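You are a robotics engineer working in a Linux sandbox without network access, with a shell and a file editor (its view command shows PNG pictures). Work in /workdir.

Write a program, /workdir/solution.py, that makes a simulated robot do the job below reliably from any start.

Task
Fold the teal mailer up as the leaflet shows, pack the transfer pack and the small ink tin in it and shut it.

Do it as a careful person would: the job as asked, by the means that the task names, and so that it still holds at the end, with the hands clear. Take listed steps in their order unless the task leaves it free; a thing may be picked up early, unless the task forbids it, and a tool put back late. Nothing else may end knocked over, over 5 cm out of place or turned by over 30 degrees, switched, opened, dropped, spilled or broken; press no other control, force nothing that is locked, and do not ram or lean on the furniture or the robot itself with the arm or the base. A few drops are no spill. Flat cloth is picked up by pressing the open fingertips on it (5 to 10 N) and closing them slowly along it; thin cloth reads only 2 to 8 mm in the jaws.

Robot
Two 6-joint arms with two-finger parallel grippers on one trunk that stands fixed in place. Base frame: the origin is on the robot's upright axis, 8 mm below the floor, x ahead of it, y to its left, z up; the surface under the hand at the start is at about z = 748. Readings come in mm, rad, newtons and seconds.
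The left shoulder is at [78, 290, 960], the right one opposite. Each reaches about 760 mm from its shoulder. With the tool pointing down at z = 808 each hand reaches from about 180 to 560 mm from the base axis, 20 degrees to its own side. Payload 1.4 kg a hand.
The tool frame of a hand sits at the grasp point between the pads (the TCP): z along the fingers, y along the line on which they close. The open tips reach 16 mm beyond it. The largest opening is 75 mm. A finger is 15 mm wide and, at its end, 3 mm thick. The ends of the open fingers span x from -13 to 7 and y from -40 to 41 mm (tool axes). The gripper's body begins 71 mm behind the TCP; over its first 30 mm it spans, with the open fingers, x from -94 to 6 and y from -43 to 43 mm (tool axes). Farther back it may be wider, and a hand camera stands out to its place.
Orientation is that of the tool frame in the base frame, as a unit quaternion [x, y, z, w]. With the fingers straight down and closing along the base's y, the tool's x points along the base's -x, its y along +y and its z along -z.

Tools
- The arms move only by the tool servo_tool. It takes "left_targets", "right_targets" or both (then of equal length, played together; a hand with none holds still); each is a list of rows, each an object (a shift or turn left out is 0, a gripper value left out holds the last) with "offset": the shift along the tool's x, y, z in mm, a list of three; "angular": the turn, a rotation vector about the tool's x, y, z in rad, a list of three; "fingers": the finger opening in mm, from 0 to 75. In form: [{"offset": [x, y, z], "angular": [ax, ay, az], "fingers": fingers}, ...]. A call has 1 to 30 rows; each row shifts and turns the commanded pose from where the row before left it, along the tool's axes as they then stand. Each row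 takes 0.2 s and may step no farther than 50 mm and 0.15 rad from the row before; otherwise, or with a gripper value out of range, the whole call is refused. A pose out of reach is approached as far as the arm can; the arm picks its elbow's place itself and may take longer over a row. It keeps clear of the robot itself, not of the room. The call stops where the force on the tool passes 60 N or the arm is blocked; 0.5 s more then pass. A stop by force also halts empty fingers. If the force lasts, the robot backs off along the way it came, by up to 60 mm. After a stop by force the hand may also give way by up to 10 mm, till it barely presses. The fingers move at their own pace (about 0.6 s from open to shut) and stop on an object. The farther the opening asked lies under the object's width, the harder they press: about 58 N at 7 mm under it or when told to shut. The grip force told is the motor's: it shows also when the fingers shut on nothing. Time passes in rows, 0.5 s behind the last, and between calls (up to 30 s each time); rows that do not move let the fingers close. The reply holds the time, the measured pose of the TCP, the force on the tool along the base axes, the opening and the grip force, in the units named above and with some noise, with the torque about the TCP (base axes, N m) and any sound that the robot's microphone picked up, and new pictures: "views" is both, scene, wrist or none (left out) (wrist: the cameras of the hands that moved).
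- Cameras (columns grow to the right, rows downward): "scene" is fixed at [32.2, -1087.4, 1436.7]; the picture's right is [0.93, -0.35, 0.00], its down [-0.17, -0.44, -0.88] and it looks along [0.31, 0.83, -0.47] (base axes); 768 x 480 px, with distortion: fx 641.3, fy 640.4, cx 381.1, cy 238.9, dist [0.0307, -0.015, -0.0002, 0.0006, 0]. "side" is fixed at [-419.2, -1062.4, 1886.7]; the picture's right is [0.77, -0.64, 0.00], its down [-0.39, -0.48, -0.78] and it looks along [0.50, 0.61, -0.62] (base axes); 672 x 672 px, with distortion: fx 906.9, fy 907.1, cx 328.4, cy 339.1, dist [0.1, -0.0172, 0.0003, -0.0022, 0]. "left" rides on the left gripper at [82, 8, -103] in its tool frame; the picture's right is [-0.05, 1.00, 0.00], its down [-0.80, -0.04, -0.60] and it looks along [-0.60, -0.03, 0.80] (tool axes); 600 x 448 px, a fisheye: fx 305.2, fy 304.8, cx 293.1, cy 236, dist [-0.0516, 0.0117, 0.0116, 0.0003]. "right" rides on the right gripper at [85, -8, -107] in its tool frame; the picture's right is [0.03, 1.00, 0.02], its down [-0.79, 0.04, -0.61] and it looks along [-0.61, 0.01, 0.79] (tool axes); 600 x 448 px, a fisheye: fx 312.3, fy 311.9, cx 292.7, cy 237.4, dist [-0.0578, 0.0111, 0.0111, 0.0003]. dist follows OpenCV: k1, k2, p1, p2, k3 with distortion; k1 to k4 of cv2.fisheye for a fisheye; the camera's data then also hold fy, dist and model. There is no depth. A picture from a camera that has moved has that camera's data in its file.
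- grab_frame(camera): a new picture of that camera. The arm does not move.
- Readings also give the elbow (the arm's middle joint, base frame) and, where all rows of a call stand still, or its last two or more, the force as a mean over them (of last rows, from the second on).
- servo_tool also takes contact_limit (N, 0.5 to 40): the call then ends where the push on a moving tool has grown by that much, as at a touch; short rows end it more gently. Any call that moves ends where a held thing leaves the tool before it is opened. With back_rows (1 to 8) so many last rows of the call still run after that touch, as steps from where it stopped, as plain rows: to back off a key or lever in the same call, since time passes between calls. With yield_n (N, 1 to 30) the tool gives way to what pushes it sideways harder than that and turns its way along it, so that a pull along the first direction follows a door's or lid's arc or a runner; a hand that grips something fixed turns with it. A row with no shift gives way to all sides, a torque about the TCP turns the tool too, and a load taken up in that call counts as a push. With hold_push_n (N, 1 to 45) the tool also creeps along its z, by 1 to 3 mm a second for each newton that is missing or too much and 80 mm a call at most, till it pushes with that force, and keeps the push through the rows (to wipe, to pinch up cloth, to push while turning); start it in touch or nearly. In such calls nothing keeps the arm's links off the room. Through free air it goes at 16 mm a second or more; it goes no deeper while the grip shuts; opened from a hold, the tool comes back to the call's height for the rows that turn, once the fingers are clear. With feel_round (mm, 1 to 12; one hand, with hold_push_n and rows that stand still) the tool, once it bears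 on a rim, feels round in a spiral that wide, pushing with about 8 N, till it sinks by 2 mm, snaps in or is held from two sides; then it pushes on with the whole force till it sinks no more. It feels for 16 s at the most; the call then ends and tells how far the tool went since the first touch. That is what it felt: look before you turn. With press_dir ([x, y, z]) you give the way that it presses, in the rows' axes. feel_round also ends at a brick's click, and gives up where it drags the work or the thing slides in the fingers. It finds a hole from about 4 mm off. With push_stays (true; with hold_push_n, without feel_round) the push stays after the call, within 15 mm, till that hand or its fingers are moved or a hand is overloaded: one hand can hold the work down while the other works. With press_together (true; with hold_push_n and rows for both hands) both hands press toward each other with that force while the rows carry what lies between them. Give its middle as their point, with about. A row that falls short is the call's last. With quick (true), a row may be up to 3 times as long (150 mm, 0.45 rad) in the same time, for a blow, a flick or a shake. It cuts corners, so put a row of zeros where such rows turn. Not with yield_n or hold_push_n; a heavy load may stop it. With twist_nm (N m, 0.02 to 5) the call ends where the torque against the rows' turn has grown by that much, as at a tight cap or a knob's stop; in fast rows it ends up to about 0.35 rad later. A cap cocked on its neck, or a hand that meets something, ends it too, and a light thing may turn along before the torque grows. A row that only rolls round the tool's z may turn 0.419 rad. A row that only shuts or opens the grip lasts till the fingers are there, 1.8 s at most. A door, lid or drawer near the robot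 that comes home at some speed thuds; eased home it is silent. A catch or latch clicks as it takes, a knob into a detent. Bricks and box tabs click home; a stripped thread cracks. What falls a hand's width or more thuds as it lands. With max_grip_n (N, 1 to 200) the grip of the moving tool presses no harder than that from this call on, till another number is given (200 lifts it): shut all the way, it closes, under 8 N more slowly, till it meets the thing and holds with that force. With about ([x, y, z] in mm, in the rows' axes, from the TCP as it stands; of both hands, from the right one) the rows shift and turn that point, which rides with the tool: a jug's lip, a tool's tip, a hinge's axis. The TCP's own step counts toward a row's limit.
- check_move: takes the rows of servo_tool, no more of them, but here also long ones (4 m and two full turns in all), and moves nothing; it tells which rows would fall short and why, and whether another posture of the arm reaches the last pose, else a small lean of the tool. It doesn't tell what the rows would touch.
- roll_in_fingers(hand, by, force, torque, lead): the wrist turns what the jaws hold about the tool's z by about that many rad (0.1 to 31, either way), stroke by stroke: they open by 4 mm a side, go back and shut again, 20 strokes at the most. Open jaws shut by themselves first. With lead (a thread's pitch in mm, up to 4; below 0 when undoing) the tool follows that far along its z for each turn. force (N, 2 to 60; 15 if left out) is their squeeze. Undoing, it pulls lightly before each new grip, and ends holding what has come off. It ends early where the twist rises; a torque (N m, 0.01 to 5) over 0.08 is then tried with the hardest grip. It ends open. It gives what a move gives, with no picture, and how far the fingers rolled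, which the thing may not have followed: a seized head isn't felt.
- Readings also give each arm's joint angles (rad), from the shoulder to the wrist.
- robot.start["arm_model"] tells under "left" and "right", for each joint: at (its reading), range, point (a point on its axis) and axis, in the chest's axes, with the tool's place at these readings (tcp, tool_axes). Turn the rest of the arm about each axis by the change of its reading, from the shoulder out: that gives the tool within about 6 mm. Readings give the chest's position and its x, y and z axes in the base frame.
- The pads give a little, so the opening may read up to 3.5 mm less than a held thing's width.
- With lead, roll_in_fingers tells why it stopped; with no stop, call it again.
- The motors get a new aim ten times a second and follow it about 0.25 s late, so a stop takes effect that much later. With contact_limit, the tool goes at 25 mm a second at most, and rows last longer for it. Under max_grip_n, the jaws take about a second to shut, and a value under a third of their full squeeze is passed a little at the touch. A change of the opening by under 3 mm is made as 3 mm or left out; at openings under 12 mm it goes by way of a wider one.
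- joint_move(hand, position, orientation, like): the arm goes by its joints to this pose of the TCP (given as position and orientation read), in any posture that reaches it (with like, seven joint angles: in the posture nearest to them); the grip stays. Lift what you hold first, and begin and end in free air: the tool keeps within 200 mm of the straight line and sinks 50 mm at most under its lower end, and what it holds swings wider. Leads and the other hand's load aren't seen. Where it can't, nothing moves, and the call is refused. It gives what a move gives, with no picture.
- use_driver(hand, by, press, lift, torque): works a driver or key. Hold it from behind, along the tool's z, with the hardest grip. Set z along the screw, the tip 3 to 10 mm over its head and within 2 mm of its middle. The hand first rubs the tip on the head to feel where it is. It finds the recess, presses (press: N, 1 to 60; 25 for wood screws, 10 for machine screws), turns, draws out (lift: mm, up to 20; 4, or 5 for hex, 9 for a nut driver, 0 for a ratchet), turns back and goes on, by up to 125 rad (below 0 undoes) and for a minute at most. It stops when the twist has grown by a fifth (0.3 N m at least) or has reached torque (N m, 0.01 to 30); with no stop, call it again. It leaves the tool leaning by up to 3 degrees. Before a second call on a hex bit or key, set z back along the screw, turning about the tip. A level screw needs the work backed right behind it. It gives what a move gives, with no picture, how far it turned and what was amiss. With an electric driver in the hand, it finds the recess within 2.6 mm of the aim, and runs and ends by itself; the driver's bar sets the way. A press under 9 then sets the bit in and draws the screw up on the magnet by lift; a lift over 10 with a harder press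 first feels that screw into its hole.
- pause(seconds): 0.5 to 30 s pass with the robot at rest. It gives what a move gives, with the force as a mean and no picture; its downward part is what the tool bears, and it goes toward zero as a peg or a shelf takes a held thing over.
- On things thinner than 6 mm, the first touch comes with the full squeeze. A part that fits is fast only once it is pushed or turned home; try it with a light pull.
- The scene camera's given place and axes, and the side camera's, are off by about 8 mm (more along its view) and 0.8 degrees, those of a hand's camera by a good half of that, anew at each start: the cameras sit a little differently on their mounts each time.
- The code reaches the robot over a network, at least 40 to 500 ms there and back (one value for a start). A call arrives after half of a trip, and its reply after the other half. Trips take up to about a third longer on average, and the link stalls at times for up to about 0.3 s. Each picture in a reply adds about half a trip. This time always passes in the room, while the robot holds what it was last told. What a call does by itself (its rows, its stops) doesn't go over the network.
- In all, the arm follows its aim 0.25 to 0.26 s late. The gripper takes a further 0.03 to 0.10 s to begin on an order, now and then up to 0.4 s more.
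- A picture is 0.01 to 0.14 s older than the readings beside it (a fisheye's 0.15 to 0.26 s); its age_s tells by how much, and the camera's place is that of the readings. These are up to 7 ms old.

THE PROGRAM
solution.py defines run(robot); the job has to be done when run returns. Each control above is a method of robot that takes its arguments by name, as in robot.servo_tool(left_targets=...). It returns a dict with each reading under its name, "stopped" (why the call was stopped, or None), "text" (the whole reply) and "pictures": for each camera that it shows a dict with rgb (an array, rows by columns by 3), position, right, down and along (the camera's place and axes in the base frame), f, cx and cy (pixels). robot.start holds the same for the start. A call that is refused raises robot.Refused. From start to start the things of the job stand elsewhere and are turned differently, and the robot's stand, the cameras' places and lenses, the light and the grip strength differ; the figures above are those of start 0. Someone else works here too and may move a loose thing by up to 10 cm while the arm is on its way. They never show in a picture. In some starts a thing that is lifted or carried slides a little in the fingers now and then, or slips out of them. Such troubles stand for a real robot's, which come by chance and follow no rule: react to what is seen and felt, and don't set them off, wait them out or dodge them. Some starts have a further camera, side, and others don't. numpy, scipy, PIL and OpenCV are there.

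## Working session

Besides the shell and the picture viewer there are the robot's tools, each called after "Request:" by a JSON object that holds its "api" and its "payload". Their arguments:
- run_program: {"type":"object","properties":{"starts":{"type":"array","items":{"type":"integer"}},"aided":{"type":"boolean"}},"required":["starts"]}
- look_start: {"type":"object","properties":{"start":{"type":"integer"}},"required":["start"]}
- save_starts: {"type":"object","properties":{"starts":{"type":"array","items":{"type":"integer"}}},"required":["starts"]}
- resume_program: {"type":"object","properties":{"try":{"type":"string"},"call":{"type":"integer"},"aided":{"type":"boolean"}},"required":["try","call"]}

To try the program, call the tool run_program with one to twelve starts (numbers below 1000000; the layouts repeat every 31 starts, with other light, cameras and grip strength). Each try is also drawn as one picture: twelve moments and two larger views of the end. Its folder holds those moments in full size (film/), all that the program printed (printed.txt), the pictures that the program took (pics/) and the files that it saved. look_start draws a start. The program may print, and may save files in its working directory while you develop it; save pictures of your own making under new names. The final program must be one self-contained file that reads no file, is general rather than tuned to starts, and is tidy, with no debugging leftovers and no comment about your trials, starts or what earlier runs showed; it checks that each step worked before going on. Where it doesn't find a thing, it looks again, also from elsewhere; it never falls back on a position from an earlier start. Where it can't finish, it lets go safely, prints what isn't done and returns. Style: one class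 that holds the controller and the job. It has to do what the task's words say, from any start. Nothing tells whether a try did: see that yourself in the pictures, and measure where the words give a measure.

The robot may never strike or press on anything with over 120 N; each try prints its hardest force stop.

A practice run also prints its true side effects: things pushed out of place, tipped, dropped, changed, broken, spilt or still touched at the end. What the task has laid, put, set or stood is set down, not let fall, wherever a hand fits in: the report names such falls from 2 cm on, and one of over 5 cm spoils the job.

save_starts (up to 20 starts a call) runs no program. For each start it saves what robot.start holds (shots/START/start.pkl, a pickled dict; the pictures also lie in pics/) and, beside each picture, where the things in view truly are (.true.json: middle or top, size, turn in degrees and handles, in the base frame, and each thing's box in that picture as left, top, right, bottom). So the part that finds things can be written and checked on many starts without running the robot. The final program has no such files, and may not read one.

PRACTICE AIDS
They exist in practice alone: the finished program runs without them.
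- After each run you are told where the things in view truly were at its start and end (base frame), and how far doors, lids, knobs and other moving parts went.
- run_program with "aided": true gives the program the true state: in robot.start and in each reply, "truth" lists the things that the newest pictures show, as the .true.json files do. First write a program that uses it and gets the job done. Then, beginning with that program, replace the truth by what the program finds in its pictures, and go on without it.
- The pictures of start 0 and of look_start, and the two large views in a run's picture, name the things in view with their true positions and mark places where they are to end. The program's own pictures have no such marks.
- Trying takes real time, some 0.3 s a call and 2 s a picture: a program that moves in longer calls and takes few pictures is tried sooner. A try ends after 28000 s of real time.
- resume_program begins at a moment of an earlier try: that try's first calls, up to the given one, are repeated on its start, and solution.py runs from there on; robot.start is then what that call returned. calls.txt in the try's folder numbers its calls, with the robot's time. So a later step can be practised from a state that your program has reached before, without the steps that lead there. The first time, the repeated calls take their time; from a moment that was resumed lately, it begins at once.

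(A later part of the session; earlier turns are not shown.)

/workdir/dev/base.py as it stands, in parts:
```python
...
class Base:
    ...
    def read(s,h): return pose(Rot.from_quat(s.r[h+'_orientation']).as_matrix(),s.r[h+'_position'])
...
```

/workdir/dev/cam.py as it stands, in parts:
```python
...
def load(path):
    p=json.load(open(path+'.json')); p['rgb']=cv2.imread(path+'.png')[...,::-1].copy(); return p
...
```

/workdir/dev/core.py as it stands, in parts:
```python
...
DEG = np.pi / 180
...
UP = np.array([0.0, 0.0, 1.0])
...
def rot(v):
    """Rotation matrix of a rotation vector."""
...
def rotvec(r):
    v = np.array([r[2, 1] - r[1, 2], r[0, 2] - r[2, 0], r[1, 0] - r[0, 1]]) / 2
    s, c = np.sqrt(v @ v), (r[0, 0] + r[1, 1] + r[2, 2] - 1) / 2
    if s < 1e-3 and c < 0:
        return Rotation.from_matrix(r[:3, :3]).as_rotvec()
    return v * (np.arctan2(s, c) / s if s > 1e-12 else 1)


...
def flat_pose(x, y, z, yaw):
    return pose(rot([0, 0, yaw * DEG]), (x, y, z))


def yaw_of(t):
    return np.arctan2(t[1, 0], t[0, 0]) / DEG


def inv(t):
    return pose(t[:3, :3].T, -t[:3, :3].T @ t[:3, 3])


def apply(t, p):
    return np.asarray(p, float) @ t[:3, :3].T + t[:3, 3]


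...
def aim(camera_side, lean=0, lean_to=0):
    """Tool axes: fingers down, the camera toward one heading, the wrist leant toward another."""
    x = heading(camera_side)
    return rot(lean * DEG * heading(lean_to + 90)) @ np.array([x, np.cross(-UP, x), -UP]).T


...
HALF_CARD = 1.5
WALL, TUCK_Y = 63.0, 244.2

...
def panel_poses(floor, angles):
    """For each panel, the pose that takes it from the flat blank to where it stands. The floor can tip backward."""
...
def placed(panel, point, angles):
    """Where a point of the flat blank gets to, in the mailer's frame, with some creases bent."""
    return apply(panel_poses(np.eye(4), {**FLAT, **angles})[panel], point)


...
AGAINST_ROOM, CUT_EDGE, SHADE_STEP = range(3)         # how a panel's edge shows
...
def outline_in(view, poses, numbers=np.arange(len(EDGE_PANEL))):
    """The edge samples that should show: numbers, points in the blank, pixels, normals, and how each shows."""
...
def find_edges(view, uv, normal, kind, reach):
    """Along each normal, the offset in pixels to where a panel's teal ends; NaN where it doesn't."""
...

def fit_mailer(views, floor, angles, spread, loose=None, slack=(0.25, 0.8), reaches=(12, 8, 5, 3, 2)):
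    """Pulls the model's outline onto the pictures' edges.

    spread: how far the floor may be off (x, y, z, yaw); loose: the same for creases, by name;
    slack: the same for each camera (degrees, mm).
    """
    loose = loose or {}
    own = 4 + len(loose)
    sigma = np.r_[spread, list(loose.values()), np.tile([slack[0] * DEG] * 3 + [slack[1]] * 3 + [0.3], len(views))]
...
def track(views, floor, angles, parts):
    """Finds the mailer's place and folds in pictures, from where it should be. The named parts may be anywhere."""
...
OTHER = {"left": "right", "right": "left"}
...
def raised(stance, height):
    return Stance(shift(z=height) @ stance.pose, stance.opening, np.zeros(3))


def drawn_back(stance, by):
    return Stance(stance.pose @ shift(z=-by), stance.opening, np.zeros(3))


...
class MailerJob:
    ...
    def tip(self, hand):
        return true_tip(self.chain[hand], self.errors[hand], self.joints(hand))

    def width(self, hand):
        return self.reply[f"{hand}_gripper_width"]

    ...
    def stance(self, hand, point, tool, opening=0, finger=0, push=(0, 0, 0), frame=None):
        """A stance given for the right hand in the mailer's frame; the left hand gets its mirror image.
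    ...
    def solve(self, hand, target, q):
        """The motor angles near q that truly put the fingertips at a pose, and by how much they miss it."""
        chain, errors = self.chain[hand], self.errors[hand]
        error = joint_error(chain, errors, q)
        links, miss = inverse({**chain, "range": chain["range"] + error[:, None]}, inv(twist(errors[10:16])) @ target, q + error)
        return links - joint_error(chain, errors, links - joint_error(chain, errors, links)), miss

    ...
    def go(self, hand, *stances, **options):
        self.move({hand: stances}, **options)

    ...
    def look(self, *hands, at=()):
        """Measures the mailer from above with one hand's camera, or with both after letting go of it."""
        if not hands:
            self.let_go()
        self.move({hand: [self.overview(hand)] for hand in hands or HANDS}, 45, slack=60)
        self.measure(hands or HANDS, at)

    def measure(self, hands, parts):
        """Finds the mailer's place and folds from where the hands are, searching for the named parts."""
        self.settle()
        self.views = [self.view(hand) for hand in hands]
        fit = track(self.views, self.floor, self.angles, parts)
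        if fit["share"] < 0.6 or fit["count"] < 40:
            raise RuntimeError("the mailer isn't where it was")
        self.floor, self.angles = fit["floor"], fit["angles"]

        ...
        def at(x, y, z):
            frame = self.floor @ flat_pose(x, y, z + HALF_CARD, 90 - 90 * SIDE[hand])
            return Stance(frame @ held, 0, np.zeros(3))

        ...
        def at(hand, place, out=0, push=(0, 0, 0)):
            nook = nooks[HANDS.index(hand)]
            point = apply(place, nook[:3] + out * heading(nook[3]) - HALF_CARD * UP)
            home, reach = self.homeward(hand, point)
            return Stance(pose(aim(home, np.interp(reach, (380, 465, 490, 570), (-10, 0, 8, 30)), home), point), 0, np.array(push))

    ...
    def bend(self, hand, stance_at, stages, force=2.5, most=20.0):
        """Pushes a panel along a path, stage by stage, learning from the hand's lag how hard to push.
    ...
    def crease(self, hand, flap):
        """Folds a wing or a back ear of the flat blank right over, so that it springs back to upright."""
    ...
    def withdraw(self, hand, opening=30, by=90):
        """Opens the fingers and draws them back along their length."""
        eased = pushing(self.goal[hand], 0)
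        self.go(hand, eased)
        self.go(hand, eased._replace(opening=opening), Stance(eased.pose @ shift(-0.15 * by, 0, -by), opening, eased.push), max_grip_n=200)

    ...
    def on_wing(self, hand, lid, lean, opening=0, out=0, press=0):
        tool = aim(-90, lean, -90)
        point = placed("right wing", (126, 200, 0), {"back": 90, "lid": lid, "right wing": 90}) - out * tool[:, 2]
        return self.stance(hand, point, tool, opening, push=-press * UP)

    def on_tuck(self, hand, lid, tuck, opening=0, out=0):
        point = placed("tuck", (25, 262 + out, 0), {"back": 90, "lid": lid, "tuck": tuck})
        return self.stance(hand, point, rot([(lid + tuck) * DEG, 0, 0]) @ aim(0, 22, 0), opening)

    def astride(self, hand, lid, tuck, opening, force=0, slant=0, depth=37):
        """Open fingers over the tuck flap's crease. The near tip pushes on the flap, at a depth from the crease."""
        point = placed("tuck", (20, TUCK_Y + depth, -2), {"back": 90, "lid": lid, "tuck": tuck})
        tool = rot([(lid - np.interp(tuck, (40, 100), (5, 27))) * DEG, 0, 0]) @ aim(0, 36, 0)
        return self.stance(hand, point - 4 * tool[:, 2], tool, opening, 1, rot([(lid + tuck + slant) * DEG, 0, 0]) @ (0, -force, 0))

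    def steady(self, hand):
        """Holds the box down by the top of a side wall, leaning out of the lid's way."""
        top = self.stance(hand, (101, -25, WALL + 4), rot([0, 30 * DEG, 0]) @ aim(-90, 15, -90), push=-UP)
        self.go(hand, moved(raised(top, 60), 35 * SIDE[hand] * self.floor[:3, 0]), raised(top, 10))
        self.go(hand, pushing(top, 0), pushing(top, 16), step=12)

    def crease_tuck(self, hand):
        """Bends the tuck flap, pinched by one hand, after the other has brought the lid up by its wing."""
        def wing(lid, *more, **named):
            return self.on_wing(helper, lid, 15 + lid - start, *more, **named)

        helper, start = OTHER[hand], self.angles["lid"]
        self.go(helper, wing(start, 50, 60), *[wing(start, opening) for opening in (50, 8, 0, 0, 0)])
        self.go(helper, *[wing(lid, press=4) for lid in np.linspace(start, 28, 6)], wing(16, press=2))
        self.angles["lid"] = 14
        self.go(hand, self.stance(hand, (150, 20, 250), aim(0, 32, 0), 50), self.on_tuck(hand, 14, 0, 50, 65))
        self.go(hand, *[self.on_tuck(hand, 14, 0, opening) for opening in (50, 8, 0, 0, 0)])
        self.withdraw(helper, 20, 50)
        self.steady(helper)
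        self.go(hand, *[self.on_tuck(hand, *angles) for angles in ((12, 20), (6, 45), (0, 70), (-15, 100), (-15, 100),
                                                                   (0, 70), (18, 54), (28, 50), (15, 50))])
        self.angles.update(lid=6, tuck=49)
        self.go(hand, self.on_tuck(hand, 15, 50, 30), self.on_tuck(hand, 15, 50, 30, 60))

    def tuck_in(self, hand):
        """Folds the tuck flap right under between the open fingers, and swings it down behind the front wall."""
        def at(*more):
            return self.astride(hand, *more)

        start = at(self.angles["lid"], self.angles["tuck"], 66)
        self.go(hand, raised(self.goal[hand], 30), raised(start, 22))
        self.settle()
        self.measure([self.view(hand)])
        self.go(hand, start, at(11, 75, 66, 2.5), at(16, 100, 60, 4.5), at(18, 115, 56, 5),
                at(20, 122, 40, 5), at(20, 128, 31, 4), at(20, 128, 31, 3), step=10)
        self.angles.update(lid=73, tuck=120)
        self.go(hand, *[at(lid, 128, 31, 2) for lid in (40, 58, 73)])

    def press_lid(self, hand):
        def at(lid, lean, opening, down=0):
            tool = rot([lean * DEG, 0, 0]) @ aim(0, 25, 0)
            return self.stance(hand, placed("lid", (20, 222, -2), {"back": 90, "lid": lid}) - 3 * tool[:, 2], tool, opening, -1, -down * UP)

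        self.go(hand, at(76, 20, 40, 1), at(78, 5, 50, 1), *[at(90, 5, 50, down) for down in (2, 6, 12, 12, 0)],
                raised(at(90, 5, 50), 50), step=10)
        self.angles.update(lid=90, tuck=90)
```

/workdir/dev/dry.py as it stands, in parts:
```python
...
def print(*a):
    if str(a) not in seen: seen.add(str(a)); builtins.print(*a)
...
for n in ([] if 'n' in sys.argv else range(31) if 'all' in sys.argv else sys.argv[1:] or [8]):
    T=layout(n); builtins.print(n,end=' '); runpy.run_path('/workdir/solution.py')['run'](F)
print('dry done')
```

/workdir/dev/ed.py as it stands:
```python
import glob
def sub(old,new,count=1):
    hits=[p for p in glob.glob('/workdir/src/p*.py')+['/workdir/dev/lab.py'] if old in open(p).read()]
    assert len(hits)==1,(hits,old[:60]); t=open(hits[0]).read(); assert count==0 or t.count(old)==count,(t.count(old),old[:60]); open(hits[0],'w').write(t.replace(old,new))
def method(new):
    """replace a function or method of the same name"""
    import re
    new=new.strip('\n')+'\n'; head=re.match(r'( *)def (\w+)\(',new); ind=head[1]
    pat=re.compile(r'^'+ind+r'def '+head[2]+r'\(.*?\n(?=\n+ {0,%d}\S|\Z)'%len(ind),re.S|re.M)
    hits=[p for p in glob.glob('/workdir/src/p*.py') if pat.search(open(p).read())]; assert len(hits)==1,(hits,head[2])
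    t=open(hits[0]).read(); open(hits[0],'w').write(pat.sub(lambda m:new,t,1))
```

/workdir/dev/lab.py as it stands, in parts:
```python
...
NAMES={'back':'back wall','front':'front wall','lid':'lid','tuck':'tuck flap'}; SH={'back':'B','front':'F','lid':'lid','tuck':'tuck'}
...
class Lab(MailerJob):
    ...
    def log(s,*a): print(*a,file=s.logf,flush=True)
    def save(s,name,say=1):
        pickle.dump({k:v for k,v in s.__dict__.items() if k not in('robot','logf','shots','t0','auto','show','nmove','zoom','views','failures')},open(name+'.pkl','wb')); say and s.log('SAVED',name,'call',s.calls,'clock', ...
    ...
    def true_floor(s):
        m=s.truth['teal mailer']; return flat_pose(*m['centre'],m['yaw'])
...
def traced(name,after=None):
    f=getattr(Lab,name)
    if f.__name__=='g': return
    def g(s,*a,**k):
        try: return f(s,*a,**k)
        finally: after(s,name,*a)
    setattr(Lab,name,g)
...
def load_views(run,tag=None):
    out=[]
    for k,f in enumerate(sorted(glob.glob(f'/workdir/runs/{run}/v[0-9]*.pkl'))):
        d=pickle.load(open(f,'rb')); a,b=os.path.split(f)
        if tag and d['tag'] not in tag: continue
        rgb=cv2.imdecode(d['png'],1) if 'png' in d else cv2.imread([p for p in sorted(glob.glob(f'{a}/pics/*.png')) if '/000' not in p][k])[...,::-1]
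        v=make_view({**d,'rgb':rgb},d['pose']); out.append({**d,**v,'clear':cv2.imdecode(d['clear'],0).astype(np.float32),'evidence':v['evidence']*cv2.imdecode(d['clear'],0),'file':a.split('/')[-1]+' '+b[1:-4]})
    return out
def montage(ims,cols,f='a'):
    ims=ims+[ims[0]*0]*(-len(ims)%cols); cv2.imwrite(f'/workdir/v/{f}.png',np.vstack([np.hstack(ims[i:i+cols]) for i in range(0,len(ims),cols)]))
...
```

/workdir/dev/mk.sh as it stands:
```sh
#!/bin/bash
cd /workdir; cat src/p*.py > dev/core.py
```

View /workdir/v/m.png

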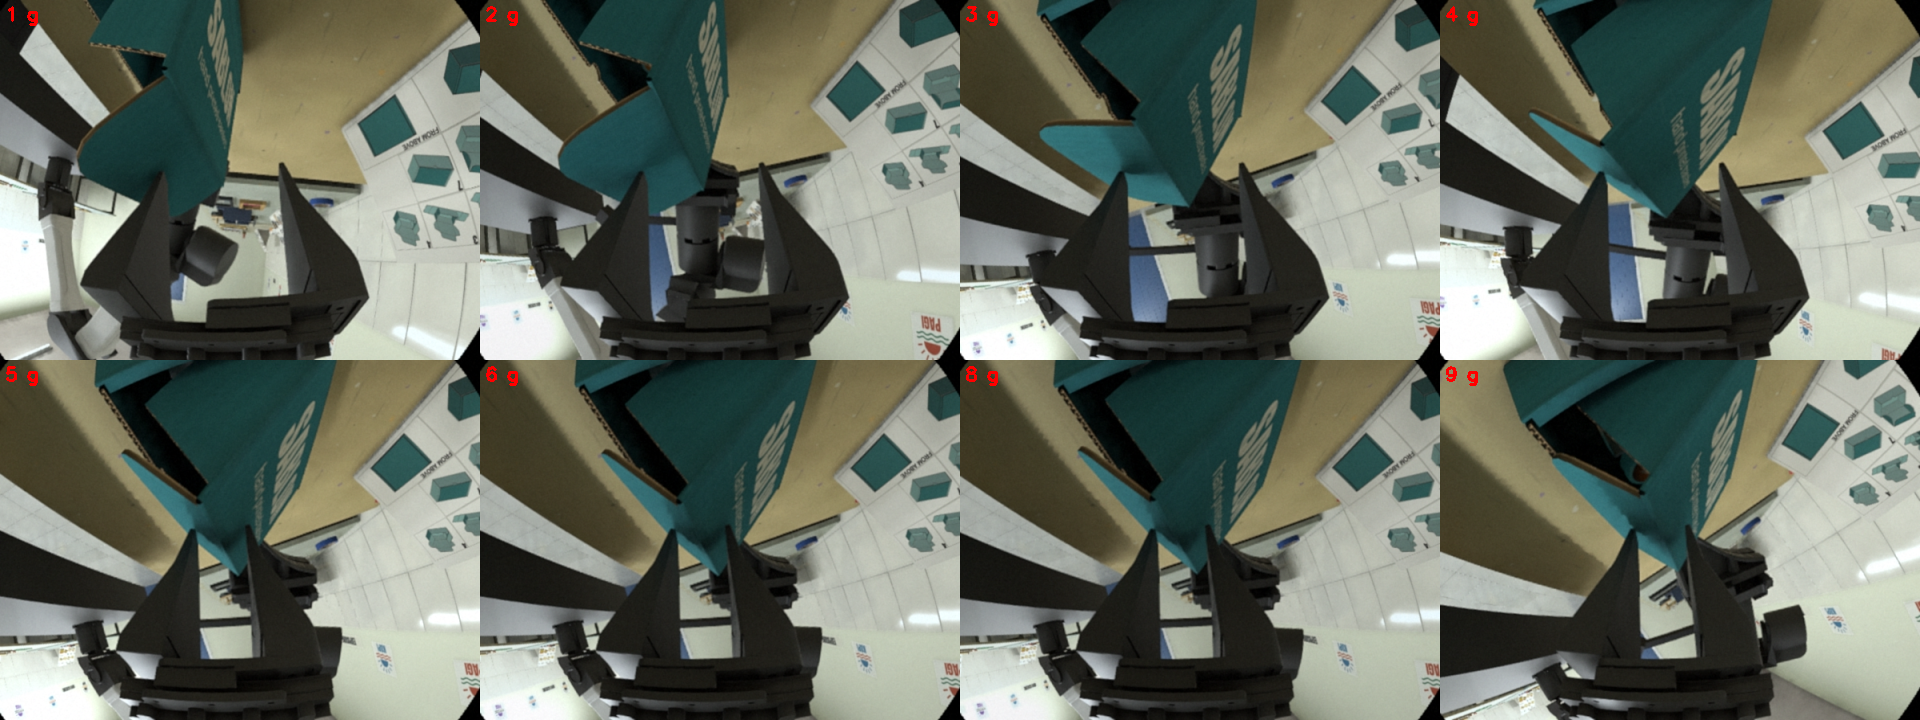

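```bash
cd /workdir && cat > solution.py <<'E'
import sys; sys.path.insert(0,'/workdir/dev')
from lab import *
def after(s,name,*a):
    if hasattr(s,'dry') or not s.auto: return
    A={**s.angles,**{k:s.truth['teal mailer '+NAMES[k]]['now'] for k in('lid','tuck')}}; P=panel_poses(s.world@s.true_floor(),A); t=s.tip('left'); w=s.width('left')
    s.log('     near',(apply(inv(P['tuck'])@t,[0,-w/2,4])[1:]-[244.2,0]).round(),'far',(apply(inv(P['lid'])@t,[0,w/2,4])[1:]-[244.2,0]).round())
traced('move',after)
@guarded
def run(robot):
    R,L='right','left'
    s=self=Lab(robot,'067*/c445'); at=lambda *a,**k:s.astride(L,*a,**k); hand=L
    def wing(lid, *more, **named):
        return self.on_wing(helper, lid, 15 + lid - start, *more, **named)
    helper, start = OTHER[hand], self.angles["lid"]
    self.go(helper, wing(start, 50, 60), *[wing(start, opening) for opening in (50, 8, 0, 0, 0)])
    self.go(helper, *[wing(lid, press=4) for lid in np.linspace(start, 28, 6)], wing(16, press=2))
    self.angles["lid"] = 14
    self.go(hand, self.stance(hand, (150, 20, 250), aim(0, 32, 0), 50), self.on_tuck(hand, 14, 0, 50, 65))
    self.go(hand, *[self.on_tuck(hand, 14, 0, opening) for opening in (50, 8, 0, 0, 0)])
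    self.withdraw(helper, 20, 50)
    self.steady(helper); s.save('p')
    s.auto=('left',); s.show=(1,3,5,6,7,8,9,10)
    self.go(hand, *[self.on_tuck(hand, *angles) for angles in ((12, 20), (6, 45), (0, 70), (-15, 100), (-40, 135),(-40,135))])
    self.go(hand, *[self.on_tuck(hand, *angles) for angles in ((-15,98),(5,78),(20,70),(0,70))])
    self.angles.update(lid=-5, tuck=70)
    self.go(hand, self.on_tuck(hand, 0, 70, 30), self.on_tuck(hand, 0, 70, 30, 55))
    s.go(L,raised(s.goal[L],45),raised(at(-5,70,60,0,0,46),40)); s.measure([L],['lid'])
    l,t=s.angles['lid'],s.angles['tuck']; d=47
    s.go(L,raised(at(l,t,72,0,0,d),12),at(l,t,72,0,0,d),step=10)
    s.go(L,at(l+12,t+6,72,.8,0,d),at(l+22,t+20,72,2,0,d),step=10)
    s.go(L,at(l+26,105,66,3.2,0,d),at(l+30,120,52,4,-8,d),step=10)
    s.go(L,at(48,120,52,4,-18,d),step=20)
    s.angles.update(lid=48,tuck=118); s.measure([L],['lid']); l,t=s.angles['lid'],s.angles['tuck']
    s.go(L,at(70,120,52,4,-28,d),step=10)
    s.angles.update(lid=73, tuck=120); s.press_lid(L); s.auto=None
E
python3 dev/dry.py 2>&1 | grep -v card
```

```text
8 UNREACH left [-25.   97.6 166.8] [0.83, 0.71, 2.39, -1.5, 2.12, -1.57]
RuntimeError("the left hand can't reach [474.  42. 917.]") '' [('run', 23), ('plan', 817)]
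dry done
```

```bash
cd /workdir && cat > /tmp/a.py <<'E'
import sys; sys.path.insert(0,'/workdir/dev')
from lab import *
class F:
    Refused=ValueError; start=pickle.load(open('/workdir/shots/8/start.pkl','rb'))
os.chdir('/tmp'); s=Lab(F(),'067*/c445'); print(s.floor[:3,3],yaw_of(s.floor)); print(np.round(s.chain['left']['range'].T,2).tolist())
h='left'
for X in 370,390,410:
  s.floor=flat_pose(X,0,749,-90)
  for px in 25,0:
    for lean in 12,22,32,42:
        out=[]
        for lid in -15,-40:
            q=s.aimed[h]; best=0
            for tilt in range(0,125,5):
                st=s.stance(h,placed('tuck',(px,262,0),{'back':90,'lid':lid,'tuck':tilt-lid}),rot([tilt*DEG,0,0])@aim(0,lean,0))
                q,m=s.solve(h,st.pose,q); q,m=s.solve(h,st.pose,q)
                if m<1: best=tilt; qq=q
            out.append((best,np.round(qq,1).tolist()))
        print(X,px,lean,out)
E
python3 /tmp/a.py
```

```text
[379.    7.2 750.4] -84.33592316316643
[[-2.54, -1.5, 0.53, -1.5, 0.07, -2.02], [2.98, 2.02, 3.01, 1.5, 3.07, 2.02]]
370 25 12 [(90, [0.9, 0.7, 2.3, -1.5, 2.2, -1.5]), (90, [0.8, 0.8, 2.2, -1.5, 2.1, -1.5])]
370 25 22 [(85, [0.8, 0.5, 2.5, -1.4, 2.0, -1.5]), (85, [0.8, 0.7, 2.3, -1.4, 1.9, -1.5])]
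370 25 32 [(85, [0.8, 0.5, 2.5, -1.4, 1.7, -1.5]), (85, [0.7, 0.7, 2.4, -1.4, 1.6, -1.5])]
370 25 42 [(85, [0.7, 0.5, 2.6, -1.5, 1.5, -1.5]), (85, [0.6, 0.7, 2.4, -1.5, 1.4, -1.5])]
370 0 12 [(90, [1.0, 0.7, 2.3, -1.4, 2.3, -1.5]), (90, [0.9, 0.8, 2.1, -1.4, 2.2, -1.5])]
370 0 22 [(90, [0.9, 0.7, 2.4, -1.5, 2.0, -1.5]), (90, [0.8, 0.8, 2.2, -1.5, 1.9, -1.5])]
370 0 32 [(85, [0.8, 0.5, 2.5, -1.4, 1.8, -1.5]), (85, [0.7, 0.7, 2.3, -1.4, 1.7, -1.5])]
370 0 42 [(85, [0.7, 0.5, 2.5, -1.4, 1.5, -1.5]), (85, [0.6, 0.7, 2.3, -1.4, 1.4, -1.5])]
390 25 12 [(90, [0.9, 0.7, 2.3, -1.4, 2.2, -1.5]), (90, [0.8, 0.8, 2.1, -1.4, 2.1, -1.5])]
390 25 22 [(85, [0.8, 0.6, 2.4, -1.3, 1.9, -1.5]), (90, [0.7, 0.8, 2.2, -1.5, 1.9, -1.5])]
390 25 32 [(85, [0.7, 0.5, 2.5, -1.4, 1.7, -1.5]), (85, [0.6, 0.7, 2.3, -1.4, 1.6, -1.5])]
390 25 42 [(85, [0.6, 0.5, 2.5, -1.4, 1.4, -1.5]), (85, [0.5, 0.7, 2.3, -1.4, 1.3, -1.5])]
390 0 12 [(90, [0.9, 0.7, 2.2, -1.4, 2.2, -1.5]), (90, [0.8, 0.9, 2.0, -1.4, 2.1, -1.5])]
390 0 22 [(90, [0.9, 0.7, 2.3, -1.5, 2.0, -1.5]), (90, [0.8, 0.8, 2.1, -1.4, 1.9, -1.5])]
390 0 32 [(85, [0.8, 0.6, 2.4, -1.3, 1.7, -1.5]), (90, [0.7, 0.8, 2.2, -1.5, 1.7, -1.5])]
390 0 42 [(85, [0.7, 0.6, 2.4, -1.4, 1.5, -1.5]), (85, [0.6, 0.7, 2.3, -1.4, 1.4, -1.5])]
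410 25 12 [(90, [0.8, 0.7, 2.2, -1.4, 2.2, -1.5]), (90, [0.7, 0.9, 2.1, -1.4, 2.1, -1.5])]
410 25 22 [(90, [0.8, 0.7, 2.3, -1.5, 1.9, -1.5]), (90, [0.7, 0.8, 2.2, -1.4, 1.8, -1.5])]
410 25 32 [(85, [0.7, 0.6, 2.4, -1.4, 1.6, -1.5]), (90, [0.6, 0.8, 2.2, -1.5, 1.6, -1.5])]
410 25 42 [(85, [0.6, 0.6, 2.4, -1.4, 1.4, -1.5]), (85, [0.5, 0.7, 2.2, -1.4, 1.3, -1.5])]
410 0 12 [(90, [0.9, 0.8, 2.1, -1.3, 2.2, -1.5]), (95, [0.8, 1.0, 1.9, -1.5, 2.1, -1.6])]
410 0 22 [(90, [0.8, 0.7, 2.2, -1.4, 2.0, -1.5]), (90, [0.7, 0.9, 2.1, -1.4, 1.9, -1.5])]
410 0 32 [(90, [0.7, 0.7, 2.3, -1.5, 1.7, -1.5]), (90, [0.7, 0.8, 2.1, -1.4, 1.6, -1.5])]
410 0 42 [(85, [0.6, 0.6, 2.4, -1.4, 1.4, -1.5]), (90, [0.6, 0.8, 2.2, -1.5, 1.4, -1.5])]
```

```bash
cd /workdir && sed -i 's/(0, 70), (-15, 100), (-40, 135),(-40,135))\])/(0, 70), (-20, 100), (-50, 135),(-50,135))],slack=25)/; s/((-15,98),(5,78),(20,70),(0,70))\])/((-25,100),(0,78),(14,70),(0,70))],slack=25)/' solution.py && python3 dev/dry.py 2>&1 | grep -v card
```

```text
UNREACH left [-22.5  55.7 237. ] [0.43, 0.74, 0.77, 1.47, 0.92, -0.89]
RuntimeError("the left hand can't reach [432.  35. 987.]") '' [('run', 27), ('plan', 817)]
dry done
```

```bash
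cd /workdir && python3 - <<'E'
import sys; sys.path.insert(0,'/workdir/dev')
from ed import *
sub('rot([(lid - np.interp(tuck, (40, 100), (5, 27))) * DEG, 0, 0]) @ aim(0, 36, 0)','rot([max(0, lid - 27) * DEG, 0, 0]) @ aim(0, 36, 0)')
E
sed -i 's/raised(at(-5,70,60,0,0,46),40))/raised(at(-5,70,60,0,0,46),40),slack=60)/' solution.py; python3 dev/dry.py 2>&1 | grep -v card
```

```text
dry done
```

Request:
{"api": "resume_program", "payload": {"try": "067_start5", "call": 445, "aided": true}}

```text
start 5: the program ran to its end; ended at 830 s after 18 calls; force stops 0; side effects: order box right roll is still touched; picture: runs/071_start5/film.png
truly, at the start (base frame, mm): teal mailer middle [382.0, 22.0, 749.0], turned -63.0 degrees; transfer pack middle [348.0, 388.0, 756.0], turned -78.0 degrees; teal mailer inside top [386.0, 23.0, 751.0], turned -63.0 degrees; small ink tin middle [290.0, -232.0, 757.0], turned 47.0 degrees; teal mailer right front ear middle [358.0, -133.0, 749.0], turned to -0.0 degrees (shut 90.0, open 0.0); teal mailer front wall middle [300.0, -20.0, 749.0], turned to 0.0 degrees (shut 90.0, open 0.0); teal mailer left back ear middle [407.0, 177.0, 749.0], turned to 0.0 degrees (shut 90.0, open 0.0); teal mailer left inner wall middle [290.0, 204.0, 749.0], turned to 0.0 degrees (shut 90.0, open 0.0); teal mailer left wall top middle [306.0, 173.0, 749.0], turned to 0.0 degrees (shut 90.0, open 0.0); teal mailer left outer wall middle [322.0, 142.0, 749.0], turned to 0.0 degrees (shut 90.0, open 0.0); teal mailer right outer wall middle [443.0, -99.0, 749.0], turned to 0.0 degrees (shut 90.0, open 0.0); teal mailer left lid wing middle [496.0, 208.0, 749.0], turned to 0.0 degrees (shut 90.0, open 0.0); teal mailer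 right wall top middle [459.0, -130.0, 749.0], turned to 0.0 degrees (shut 90.0, open 0.0); teal mailer right inner wall middle [474.0, -161.0, 749.0], turned to 0.0 degrees (shut 90.0, open 0.0); teal mailer left front ear middle [243.0, 94.0, 749.0], turned to -0.0 degrees (shut 90.0, open 0.0); teal mailer right back ear middle [522.0, -51.0, 749.0], turned to 0.0 degrees (shut 90.0, open 0.0)
truly, at the end (base frame, mm): teal mailer middle [396.0, 1.0, 749.0], turned -86.0 degrees; transfer pack middle [388.0, 29.0, 759.0], turned -86.0 degrees; teal mailer inside top [400.0, 2.0, 751.0], turned -86.0 degrees; small ink tin middle [399.0, -57.0, 760.0], turned 123.0 degrees; teal mailer right wall top middle [403.0, -98.0, 812.0], turned to 86.7 degrees (shut 90.0, open 0.0); teal mailer right front ear middle [369.0, -101.0, 780.0], turned to 90.0 degrees (shut 90.0, open 0.0); teal mailer right outer wall middle [403.0, -101.0, 781.0], turned to 90.4 degrees (shut 90.0, open 0.0); teal mailer right inner wall middle [403.0, -94.0, 781.0], turned to 92.6 degrees (shut 90.0, open 0.0); teal mailer tuck flap middle [425.0, 4.0, 942.0], turned to 65.3 degrees (shut 90.0, open 0.0); teal mailer right lid wing middle [438.0, -88.0, 872.0], turned to 88.7 degrees (shut 90.0, open 0.0); teal mailer right back ear middle [437.0, -95.0, 780.0], turned to 90.3 degrees (shut 90.0, open 0.0); teal mailer front wall middle [334.0, -3.0, 780.0], turned to 89.4 degrees (shut 90.0, open 0.0); teal mailer lid middle [454.0, 6.0, 872.0], turned to 3.3 degrees (shut 90.0, open 0.0); teal mailer left lid wing middle [424.0, 94.0, 872.0], turned to 95.3 degrees (shut 90.0, open 0.0); teal mailer back wall middle [457.0, 6.0, 781.0], turned to 89.6 degrees (shut 90.0, open 0.0); teal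 mailer left wall top middle [388.0, 101.0, 812.0], turned to 87.6 degrees (shut 90.0, open 0.0)
truly, parts that move: teal mailer right front ear turns from 90 (shut) to 0 (open) degrees: -0 at the start, -0 to 90.4 on the way, 90 at the end; teal mailer front wall turns from 90 (shut) to 0 (open) degrees: 0 at the start, 0 to 89.4 on the way, 89.4 at the end; teal mailer left back ear turns from 90 (shut) to 0 (open) degrees: 0 at the start, 0 to 91.5 on the way, 89.5 at the end; teal mailer left inner wall turns from 90 (shut) to 0 (open) degrees: 0 at the start, 0 to 111.6 on the way, 91.7 at the end; teal mailer left wall top turns from 90 (shut) to 0 (open) degrees: 0 at the start, 0 to 98.2 on the way, 87.6 at the end; teal mailer left outer wall turns from 90 (shut) to 0 (open) degrees: 0 at the start, 0 to 90.4 on the way, 89.6 at the end; teal mailer right outer wall turns from 90 (shut) to 0 (open) degrees: 0 at the start, 0 to 90.4 on the way, 90.4 at the end; teal mailer left lid wing turns from 90 (shut) to 0 (open) degrees: 0 at the start, 0 to 106.8 on the way, 95.3 at the end
RuntimeError("the mailer isn't where it was") '' [('run', 27), ('_measure', 105), ('measure', 1030)]
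```

```bash
cd /workdir && ./L | sed -E 's/ r\[10.*//'
```

```text
071_start5
SAVED p call 453 clock 814.2 real 32
1 g | B=88 F=89 lid=-41 tuck=130 Lbe=90 Lw=95 Rbe=90 Rfe=90 Ro=90 Rt=87 Ri=93 Rw=89 | box[2 1 0] yaw-1 l[22 136 149] e[-3 1 8] f[2 -3 5] w2 g50
 near [12 0] far [-6 11]
2 g | lid=5 tuck=65 Lt=88 | box[2 1 0] yaw-1 l[25 43 186] e[0 -2 -3] f[-1 -1 0] w2 g50
 near [18 6] far [4 18]
3 g | lid=3 | box[2 1 0] yaw-1 l[24 -7 205] e[-1 0 -3] f[-3 1 -2] w30
 near [73 27] far [35 67]
4 g | | box[2 1 0] yaw-1 l[22 59 240] e[-1 -2 -6] f[2 -4 -2] w60
 near [59 -33] far [55 -20]
run LOST 463 Lfe=90 Lo=90 Li=92 | box[2 1] yaw-1 ERR lid-8 Rw+6 0.65
RuntimeError("the mailer isn't where it was") '' [('run', 27), ('_measure', 105), ('measure', 1030)]
```

```bash
cd /workdir && cat >> dev/lab.py <<'E'
def draw_fit(v,floor,angles,cam=None):
    im=np.clip(v['rgb'][...,::-1]*1.25,0,255).astype(np.uint8).copy(); v={**v,'pose':v['pose'] if cam is None else cam}
    n,l,uv,nm,kind=outline_in(v,panel_poses(floor,angles)); off=find_edges(v,uv,nm,kind,2)
    for p,o,k in zip(uv,off,kind): cv2.circle(im,(int(p[0]),int(p[1])),1,(0,255,0) if np.isfinite(o) else (0,0,255) if k!=SHADE_STEP else (255,0,255),-1)
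    cv2.putText(im,v['file'],(5,20),0,.5,(0,0,255),1); return im
def true_state(v):
    m=v['truth']['teal mailer']; F=v['world']@flat_pose(*m['centre'],m['yaw']); F[2,3]=v['floor'][2,3]
    return F,{**v['angles'],**{k:v['truth']['teal mailer '+n]['now'] for k,n in NAMES.items() if 'teal mailer '+n in v['truth']}}
E
cat > dev/t7.py <<'E'
import sys; sys.path.insert(0,'/workdir/dev')
from lab import *
# usage: run 'call,call' part...
V=[v for v in load_views(sys.argv[1]) if v['file'].split()[1][:3] in sys.argv[2].split(',')]
fit=track(V,V[0]['floor'],V[0]['angles'],sys.argv[3:])
print(fit['count'],round(fit['share'],2),{SH[k]:(round(V[0]['angles'][k]),round(fit['angles'][k]),int(fit['hits'][k]),int(fit['due'][k])) for k in NAMES},(inv(V[0]['floor'])@fit['floor'])[:2,3])
montage([draw_fit(v,fit['floor'],fit['angles'],c) for v,c in zip(V,fit['cameras'])],len(V))
E
python3 dev/t7.py '071*' 463 lid
```

```text
39 0.65 {'B': (86, 86, 0, 0), 'F': (88, 88, 9, 12), 'lid': (-5, 7, 0, 1), 'tuck': (70, 61, 30, 47), 'Lbe': (90, 90, 0, 0), 'Lfe': (90, 90, 0, 0), 'Lo': (90, 90, 0, 0), 'Lt': (88, 88, 0, 0), 'Li': (92, 92, 0, 0), 'Lw': (95, 95, 0, 0), 'Rbe': (90, 90, 0, 0), 'Rfe': (90, 90, 0, 0), 'Ro': (90, 90, 0, 0), 'Rt': (87, 87, 0, 0), 'Ri': (93, 93, 0, 0), 'Rw': (94, 94, 0, 0)} [-1.8  1.5]
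```

View /workdir/v/a.png

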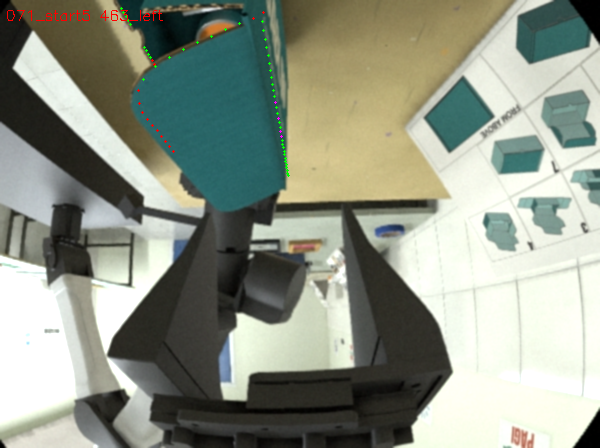

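```bash
cd /workdir && cat > /tmp/a.py <<'E'
import sys; sys.path.insert(0,'/workdir/dev')
from lab import *
for v in load_views('071*')+load_views('070*')+load_views('067*')[-5:]:
    F,A=true_state(v)
    fit=fit_mailer([v],F,A,(1e-3,)*4,{'lid':1,'tuck':1,'back':1,'left wing':1},slack=(0.7,5),reaches=(12,8,5,3,2,2))
    d=inv(F)@fit['cameras'][0]@inv(v['pose'])@F; tip=apply(inv(F),v['tip'][:3,3])
    print(v['file'],fit['count'],round(fit['share'],2),'cam',(inv(F)@fit['cameras'][0])[:3,3]-(inv(F)@v['pose'])[:3,3],'tip',apply(d,tip)-tip,rotvec(d)/DEG)
E
python3 /tmp/a.py
```

```text
071_start5 463_left 49 0.83 cam [ 7.6 -3.2 -7. ] tip [ 7.6 -3.1 -7.2] [-0.1  0.1  0.1]
070_start5 472_left 58 0.95 cam [ 1.5 -1.4 -4. ] tip [ 2.1 -0.9 -2.2] [-0.1 -0.7  0.2]
070_start5 482_left 90 0.91 cam [ 0.3 -1.6 -1. ] tip [ 0.7 -2.   0.3] [-0.1 -0.5 -0.1]
067_start5 444_left 171 0.97 cam [-1.1 -1.9  2.6] tip [-2.2 -1.6  2.2] [-0.1  0.2  0.4]
067_start5 445_right 153 0.97 cam [ 1.  -0.9 -1.7] tip [ 0.3 -0.8 -1.2] [0.2 0.1 0.3]
067_start5 469_left 75 0.91 cam [ 1.3 -3.1 -3.6] tip [ 1.8 -1.9 -2.4] [ 0.  -0.5  0.5]
067_start5 479_left 169 0.95 cam [-0.7 -6.3 -1.2] tip [-0.7 -4.9 -1.5] [0.6 0.1 0.2]
067_start5 480_right 150 0.96 cam [0.2 0.2 2.4] tip [ 0.4 -0.5  1.9] [-0.4 -0.1 -0. ]
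```

```bash
cd /workdir && python3 - <<'E'
import sys; sys.path.insert(0,'/workdir/dev')
from ed import *
sub('slack=(0.25, 0.8)','slack=(0.35, 1.6)')
sub('fit["count"] < 40','fit["count"] < 30')
t=open('/workdir/solution.py').read()
a=t.index("    def wing(lid"); b=t.index("    s.auto=('left',)")
t=t[:a]+t[b:]
t=t.replace("'067*/c445'","'071*/p'").replace("self.angles.update(lid=-5, tuck=70)","self.angles.update(back=90,lid=3, tuck=66)").replace("raised(at(-5,70,60,0,0,46),40),slack=60)","drawn_back(at(3,66,60,0,0,46),45),slack=60)")
t=t.replace("s.auto=('left',); s.show=(1,3,5,6,7,8,9,10)","s.show='all'").replace("    l,t=s.angles['lid'],s.angles['tuck']; d=47","    l,t=s.angles['lid'],s.angles['tuck']; d=47; s.auto=('left',)")
open('/workdir/solution.py','w').write(t)
E
python3 dev/dry.py 2>&1 | grep -v card
```

```text
dry done
```

Request:
{"api": "resume_program", "payload": {"try": "071_start5", "call": 453, "aided": true}}

```text
start 5: the program ran to its end; ended at 849 s after 20 calls; force stops 0; side effects: order box lid is still touched; order box flap is still touched; picture: runs/072_start5/film.png
truly, at the start (base frame, mm): teal mailer middle [382.0, 22.0, 749.0], turned -63.0 degrees; transfer pack middle [348.0, 388.0, 756.0], turned -78.0 degrees; teal mailer inside top [386.0, 23.0, 751.0], turned -63.0 degrees; small ink tin middle [290.0, -232.0, 757.0], turned 47.0 degrees; teal mailer right front ear middle [358.0, -133.0, 749.0], turned to -0.0 degrees (shut 90.0, open 0.0); teal mailer front wall middle [300.0, -20.0, 749.0], turned to 0.0 degrees (shut 90.0, open 0.0); teal mailer left back ear middle [407.0, 177.0, 749.0], turned to 0.0 degrees (shut 90.0, open 0.0); teal mailer left inner wall middle [290.0, 204.0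, 749.0], turned to 0.0 degrees (shut 90.0, open 0.0); teal mailer left wall top middle [306.0, 173.0, 749.0], turned to 0.0 degrees (shut 90.0, open 0.0); teal mailer left outer wall middle [322.0, 142.0, 749.0], turned to 0.0 degrees (shut 90.0, open 0.0); teal mailer right outer wall middle [443.0, -99.0, 749.0], turned to 0.0 degrees (shut 90.0, open 0.0); teal mailer left lid wing middle [496.0, 208.0, 749.0], turned to 0.0 degrees (shut 90.0, open 0.0); teal mailer right wall top middle [459.0, -130.0, 749.0], turned to 0.0 degrees (shut 90.0, open 0.0); teal mailer right inner wall middle [474.0, -161.0, 749.0], turned to 0.0 degrees (shut 90.0, open 0.0); teal mailer left front ear middle [243.0, 94.0, 749.0], turned to -0.0 degrees (shut 90.0, open 0.0); teal mailer right back ear middle [522.0, -51.0, 749.0], turned to 0.0 degrees (shut 90.0, open 0.0)
truly, at the end (base frame, mm): teal mailer middle [326.0, -10.0, 749.0], turned -73.0 degrees; transfer pack middle [312.0, 18.0, 759.0], turned -73.0 degrees; teal mailer inside top [329.0, -9.0, 751.0], turned -73.0 degrees; small ink tin middle [345.0, -62.0, 760.0], turned 138.0 degrees; teal mailer right front ear middle [322.0, -116.0, 780.0], turned to 89.5 degrees (shut 90.0, open 0.0); teal mailer right outer wall middle [356.0, -109.0, 781.0], turned to 89.6 degrees (shut 90.0, open 0.0); teal mailer right inner wall middle [354.0, -102.0, 782.0], turned to 92.7 degrees (shut 90.0, open 0.0); teal mailer lid middle [365.0, 2.0, 869.0], turned to 17.1 degrees (shut 90.0, open 0.0); teal mailer right wall top middle [355.0, -106.0, 812.0], turned to 86.7 degrees (shut 90.0, open 0.0); teal mailer tuck flap middle [336.0, -7.0, 900.0], turned to 136.4 degrees (shut 90.0, open 0.0); teal mailer left lid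 wing middle [318.0, 81.0, 863.0], turned to 95.2 degrees (shut 90.0, open 0.0); teal mailer right lid wing middle [370.0, -93.0, 863.0], turned to 88.9 degrees (shut 90.0, open 0.0); teal mailer left wall top middle [297.0, 86.0, 812.0], turned to 87.6 degrees (shut 90.0, open 0.0); teal mailer back wall middle [384.0, 8.0, 781.0], turned to 91.2 degrees (shut 90.0, open 0.0); teal mailer left inner wall middle [298.0, 82.0, 781.0], turned to 91.8 degrees (shut 90.0, open 0.0); teal mailer left outer wall middle [296.0, 89.0, 781.0], turned to 89.6 degrees (shut 90.0, open 0.0)
truly, parts that move: teal mailer right front ear turns from 90 (shut) to 0 (open) degrees: -0 at the start, -0 to 90 on the way, 89.5 at the end; teal mailer front wall turns from 90 (shut) to 0 (open) degrees: 0 at the start, 0 to 89.4 on the way, 89.4 at the end; teal mailer left back ear turns from 90 (shut) to 0 (open) degrees: 0 at the start, 0 to 89.5 on the way, 89.5 at the end; teal mailer left inner wall turns from 90 (shut) to 0 (open) degrees: 0 at the start, 0 to 91.8 on the way, 91.8 at the end; teal mailer left wall top turns from 90 (shut) to 0 (open) degrees: 0 at the start, 0 to 87.6 on the way, 87.6 at the end; teal mailer left outer wall turns from 90 (shut) to 0 (open) degrees: 0 at the start, 0 to 89.6 on the way, 89.6 at the end; teal mailer right outer wall turns from 90 (shut) to 0 (open) degrees: 0 at the start, 0 to 90.4 on the way, 89.6 at the end; teal mailer left lid wing turns from 90 (shut) to 0 (open) degrees: 0 at the start, 0 to 95.4 on the way, 95.2 at the end
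```

```bash
cd /workdir && ./L | sed -E 's/ r\[(10|9).*//'
```

```text
072_start5
run 459 B=90 F=89 lid=4 tuck=65 Lbe=90 Lfe=90 Lo=90 Lt=88 Li=92 Lw=95 Rbe=90 Rfe=90 Ro=90 Rt=87 Ri=93 Rw=89 | box[4 -2] ERR Rw+5 
1 g | tuck=68 | box[4 -2 0] l[21 48 202] e[-1 0 -3] f[0 1 1] w72
 near [43 -3] far [14 -34]
2 g | lid=27 tuck=89 | box[4 -2 0] l[21 1 155] e[-1 -1 -5] f[-1 2 1] w72
 near [43 -2] far [-31 -21]
3 g | lid=30 tuck=122 | box[4 -2 0] l[23 2 129] e[1 3 1] f[0 2 3] w52
 near [48 -0] far [-48 -7]
4 g | | box[4 -2 0] l[21 -2 117] e[-1 14 7] f[0 2 1] w52 g1
 near [66 8] far [-48 -0]
run 469 | box[1 1] yaw-1 ERR Rw+5 
5 g | lid=46 tuck=118 | box[1 1 0] yaw-1 l[22 -10 94] e[-1 19 16] f[2 0 5] w52 g4
 near [73 18] far [-48 4]
6 g | B=91 lid=17 tuck=136 | box[7 -68 0] yaw12 l[24 -55 112] e[3 6 -3] f[0 2 -1] w50 g2 r[125 -63 22] e[24 -40 -45] f[1 0 1]
 near [80 2] far [-68 6]
```

View /workdir/v/m.png

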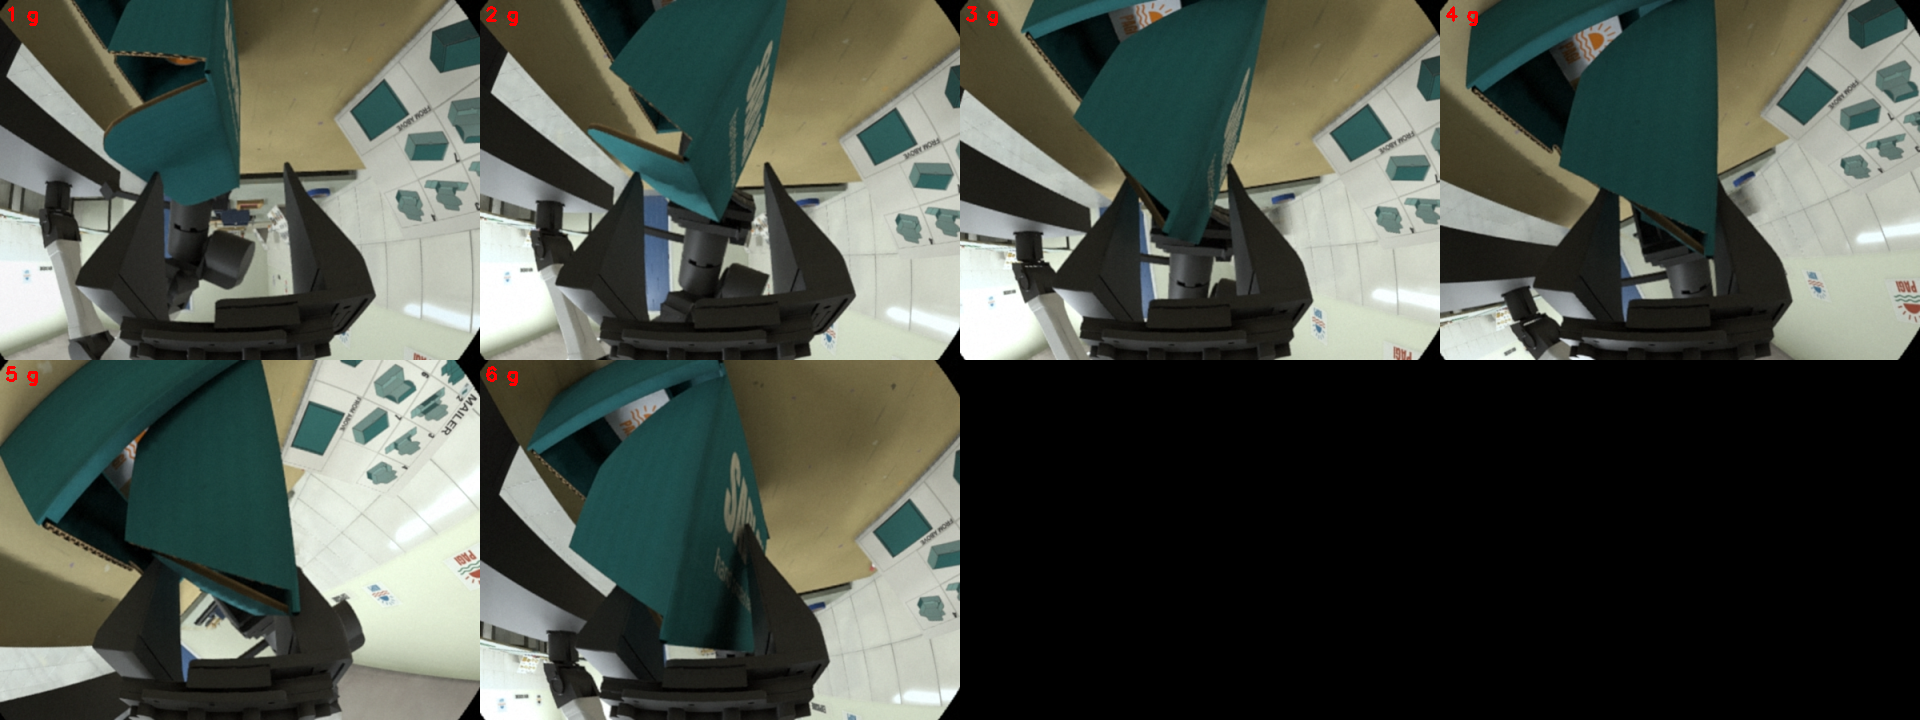

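```bash
cd /workdir && python3 - <<'E'
import sys; sys.path.insert(0,'/workdir/dev')
from ed import *
method('''
    def astride(self, hand, lid, tuck, opening, force=0, slant=0):
        """Open fingers over the tuck flap's crease. The near tip pushes on the flap, square or at a slant."""
        point = placed("tuck", (20, 287, -2), {"back": 90, "lid": lid, "tuck": tuck})
        tool = rot([max(0, lid - 29) * DEG, 0, 0]) @ aim(0, 36, 0)
        return self.stance(hand, point - 4 * tool[:, 2], tool, opening, 1, rot([(lid + tuck - slant) * DEG, 0, 0]) @ (0, -force, 0))
''')
sub('WALL, TUCK_Y = 63.0, 244.2','WALL = 63.0')
sub('''        self.go(hand, *[self.on_tuck(hand, *angles) for angles in ((12, 20), (6, 45), (0, 70), (-15, 100), (-15, 100),
                                                                   (0, 70), (18, 54), (28, 50), (15, 50))])
        self.angles.update(lid=6, tuck=49)
        self.go(hand, self.on_tuck(hand, 15, 50, 30), self.on_tuck(hand, 15, 50, 30, 60))
''','''        self.go(hand, *[self.on_tuck(hand, *angles) for angles in ((12, 20), (6, 45), (0, 70), (-20, 100), (-50, 135), (-50, 135),
                                                                   (-25, 100), (0, 78), (14, 70), (3, 67))], slack=25)
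        self.angles.update(lid=3, tuck=66)
        free = self.on_tuck(hand, 3, 67, 30, 55)
        self.go(hand, self.on_tuck(hand, 3, 67, 30), free, raised(free, 45), slack=25)
''')
sub('''        self.angles["lid"] = 14
''','''        self.angles.update(back=90, lid=14)
''')
method('''
    def tuck_in(self, hand):
        """Folds the tuck flap right under between the open fingers, and swings it down behind the front wall."""
        def at(*more):
            return self.astride(hand, *more)

        self.go(hand, drawn_back(at(self.angles["lid"], self.angles["tuck"], 72), 45), slack=60)
        self.measure([hand], ["lid"])
        lid, tuck = self.angles["lid"], self.angles["tuck"]
        lids = np.minimum(lid + np.array([12, 22, 26, 28]), max(lid, 50))
        self.go(hand, drawn_back(at(lid, tuck, 72), 12), at(lid, tuck, 72), at(lids[0], tuck + 6, 72, 0.8), at(lids[1], tuck + 20, 72, 2),
                at(lids[2], 105, 64, 3.2), at(lids[3], 120, 47, 3.5, 25), at(lids[3], 120, 47, 3, 45), step=10)
        self.bend(hand, lambda angle: at(angle, 120, 47, 1, 80), [lids[3], (lids[3] + 56) / 2, 56], most=6)
        self.angles.update(lid=54, tuck=120)
        self.measure([hand], ["lid"])
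        if self.angles["tuck"] < 105:
            raise RuntimeError("the tuck flap slipped out of the fingers")
        self.bend(hand, lambda angle: at(angle, 120, 47, 1, 80), [56, 65, 71], np.linalg.norm(self.goal[hand].push), 8)
        self.press_lid(hand)
''')
method('''
    def press_lid(self, hand):
        """Presses the lid down with the far fingertip, while the near one lets the tuck flap go."""
        def at(lid, lean, opening, down=0):
            tool = rot([lean * DEG, 0, 0]) @ aim(0, 30, 0)
            return self.stance(hand, placed("lid", (20, 205, -2), {"back": 90, "lid": lid}) - 3 * tool[:, 2], tool, opening, -1, -down * UP)

        self.go(hand, at(72, 35, 64, 3), at(74, 15, 64, 3), at(80, 5, 64, 3), *[at(90, 5, 64, down) for down in (4, 8, 12, 12, 0)], step=10)
        self.angles.update(lid=90, tuck=90)
        self.go(hand, raised(at(90, 5, 64), 50), raised(at(90, 5, 75), 170), step=25)
''')
t=open('/workdir/solution.py').read()
t=t[:t.index("    s=self=Lab")]+'''    s=Lab(robot,'072*/c459'); s.auto=('left',); s.show=(2,3,4,6,7,8); s.tuck_in(L); s.auto=None; s.look()
'''
open('/workdir/solution.py','w').write(t)
E
python3 dev/dry.py 2>&1 | grep -v card
```

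```text
dry done
```

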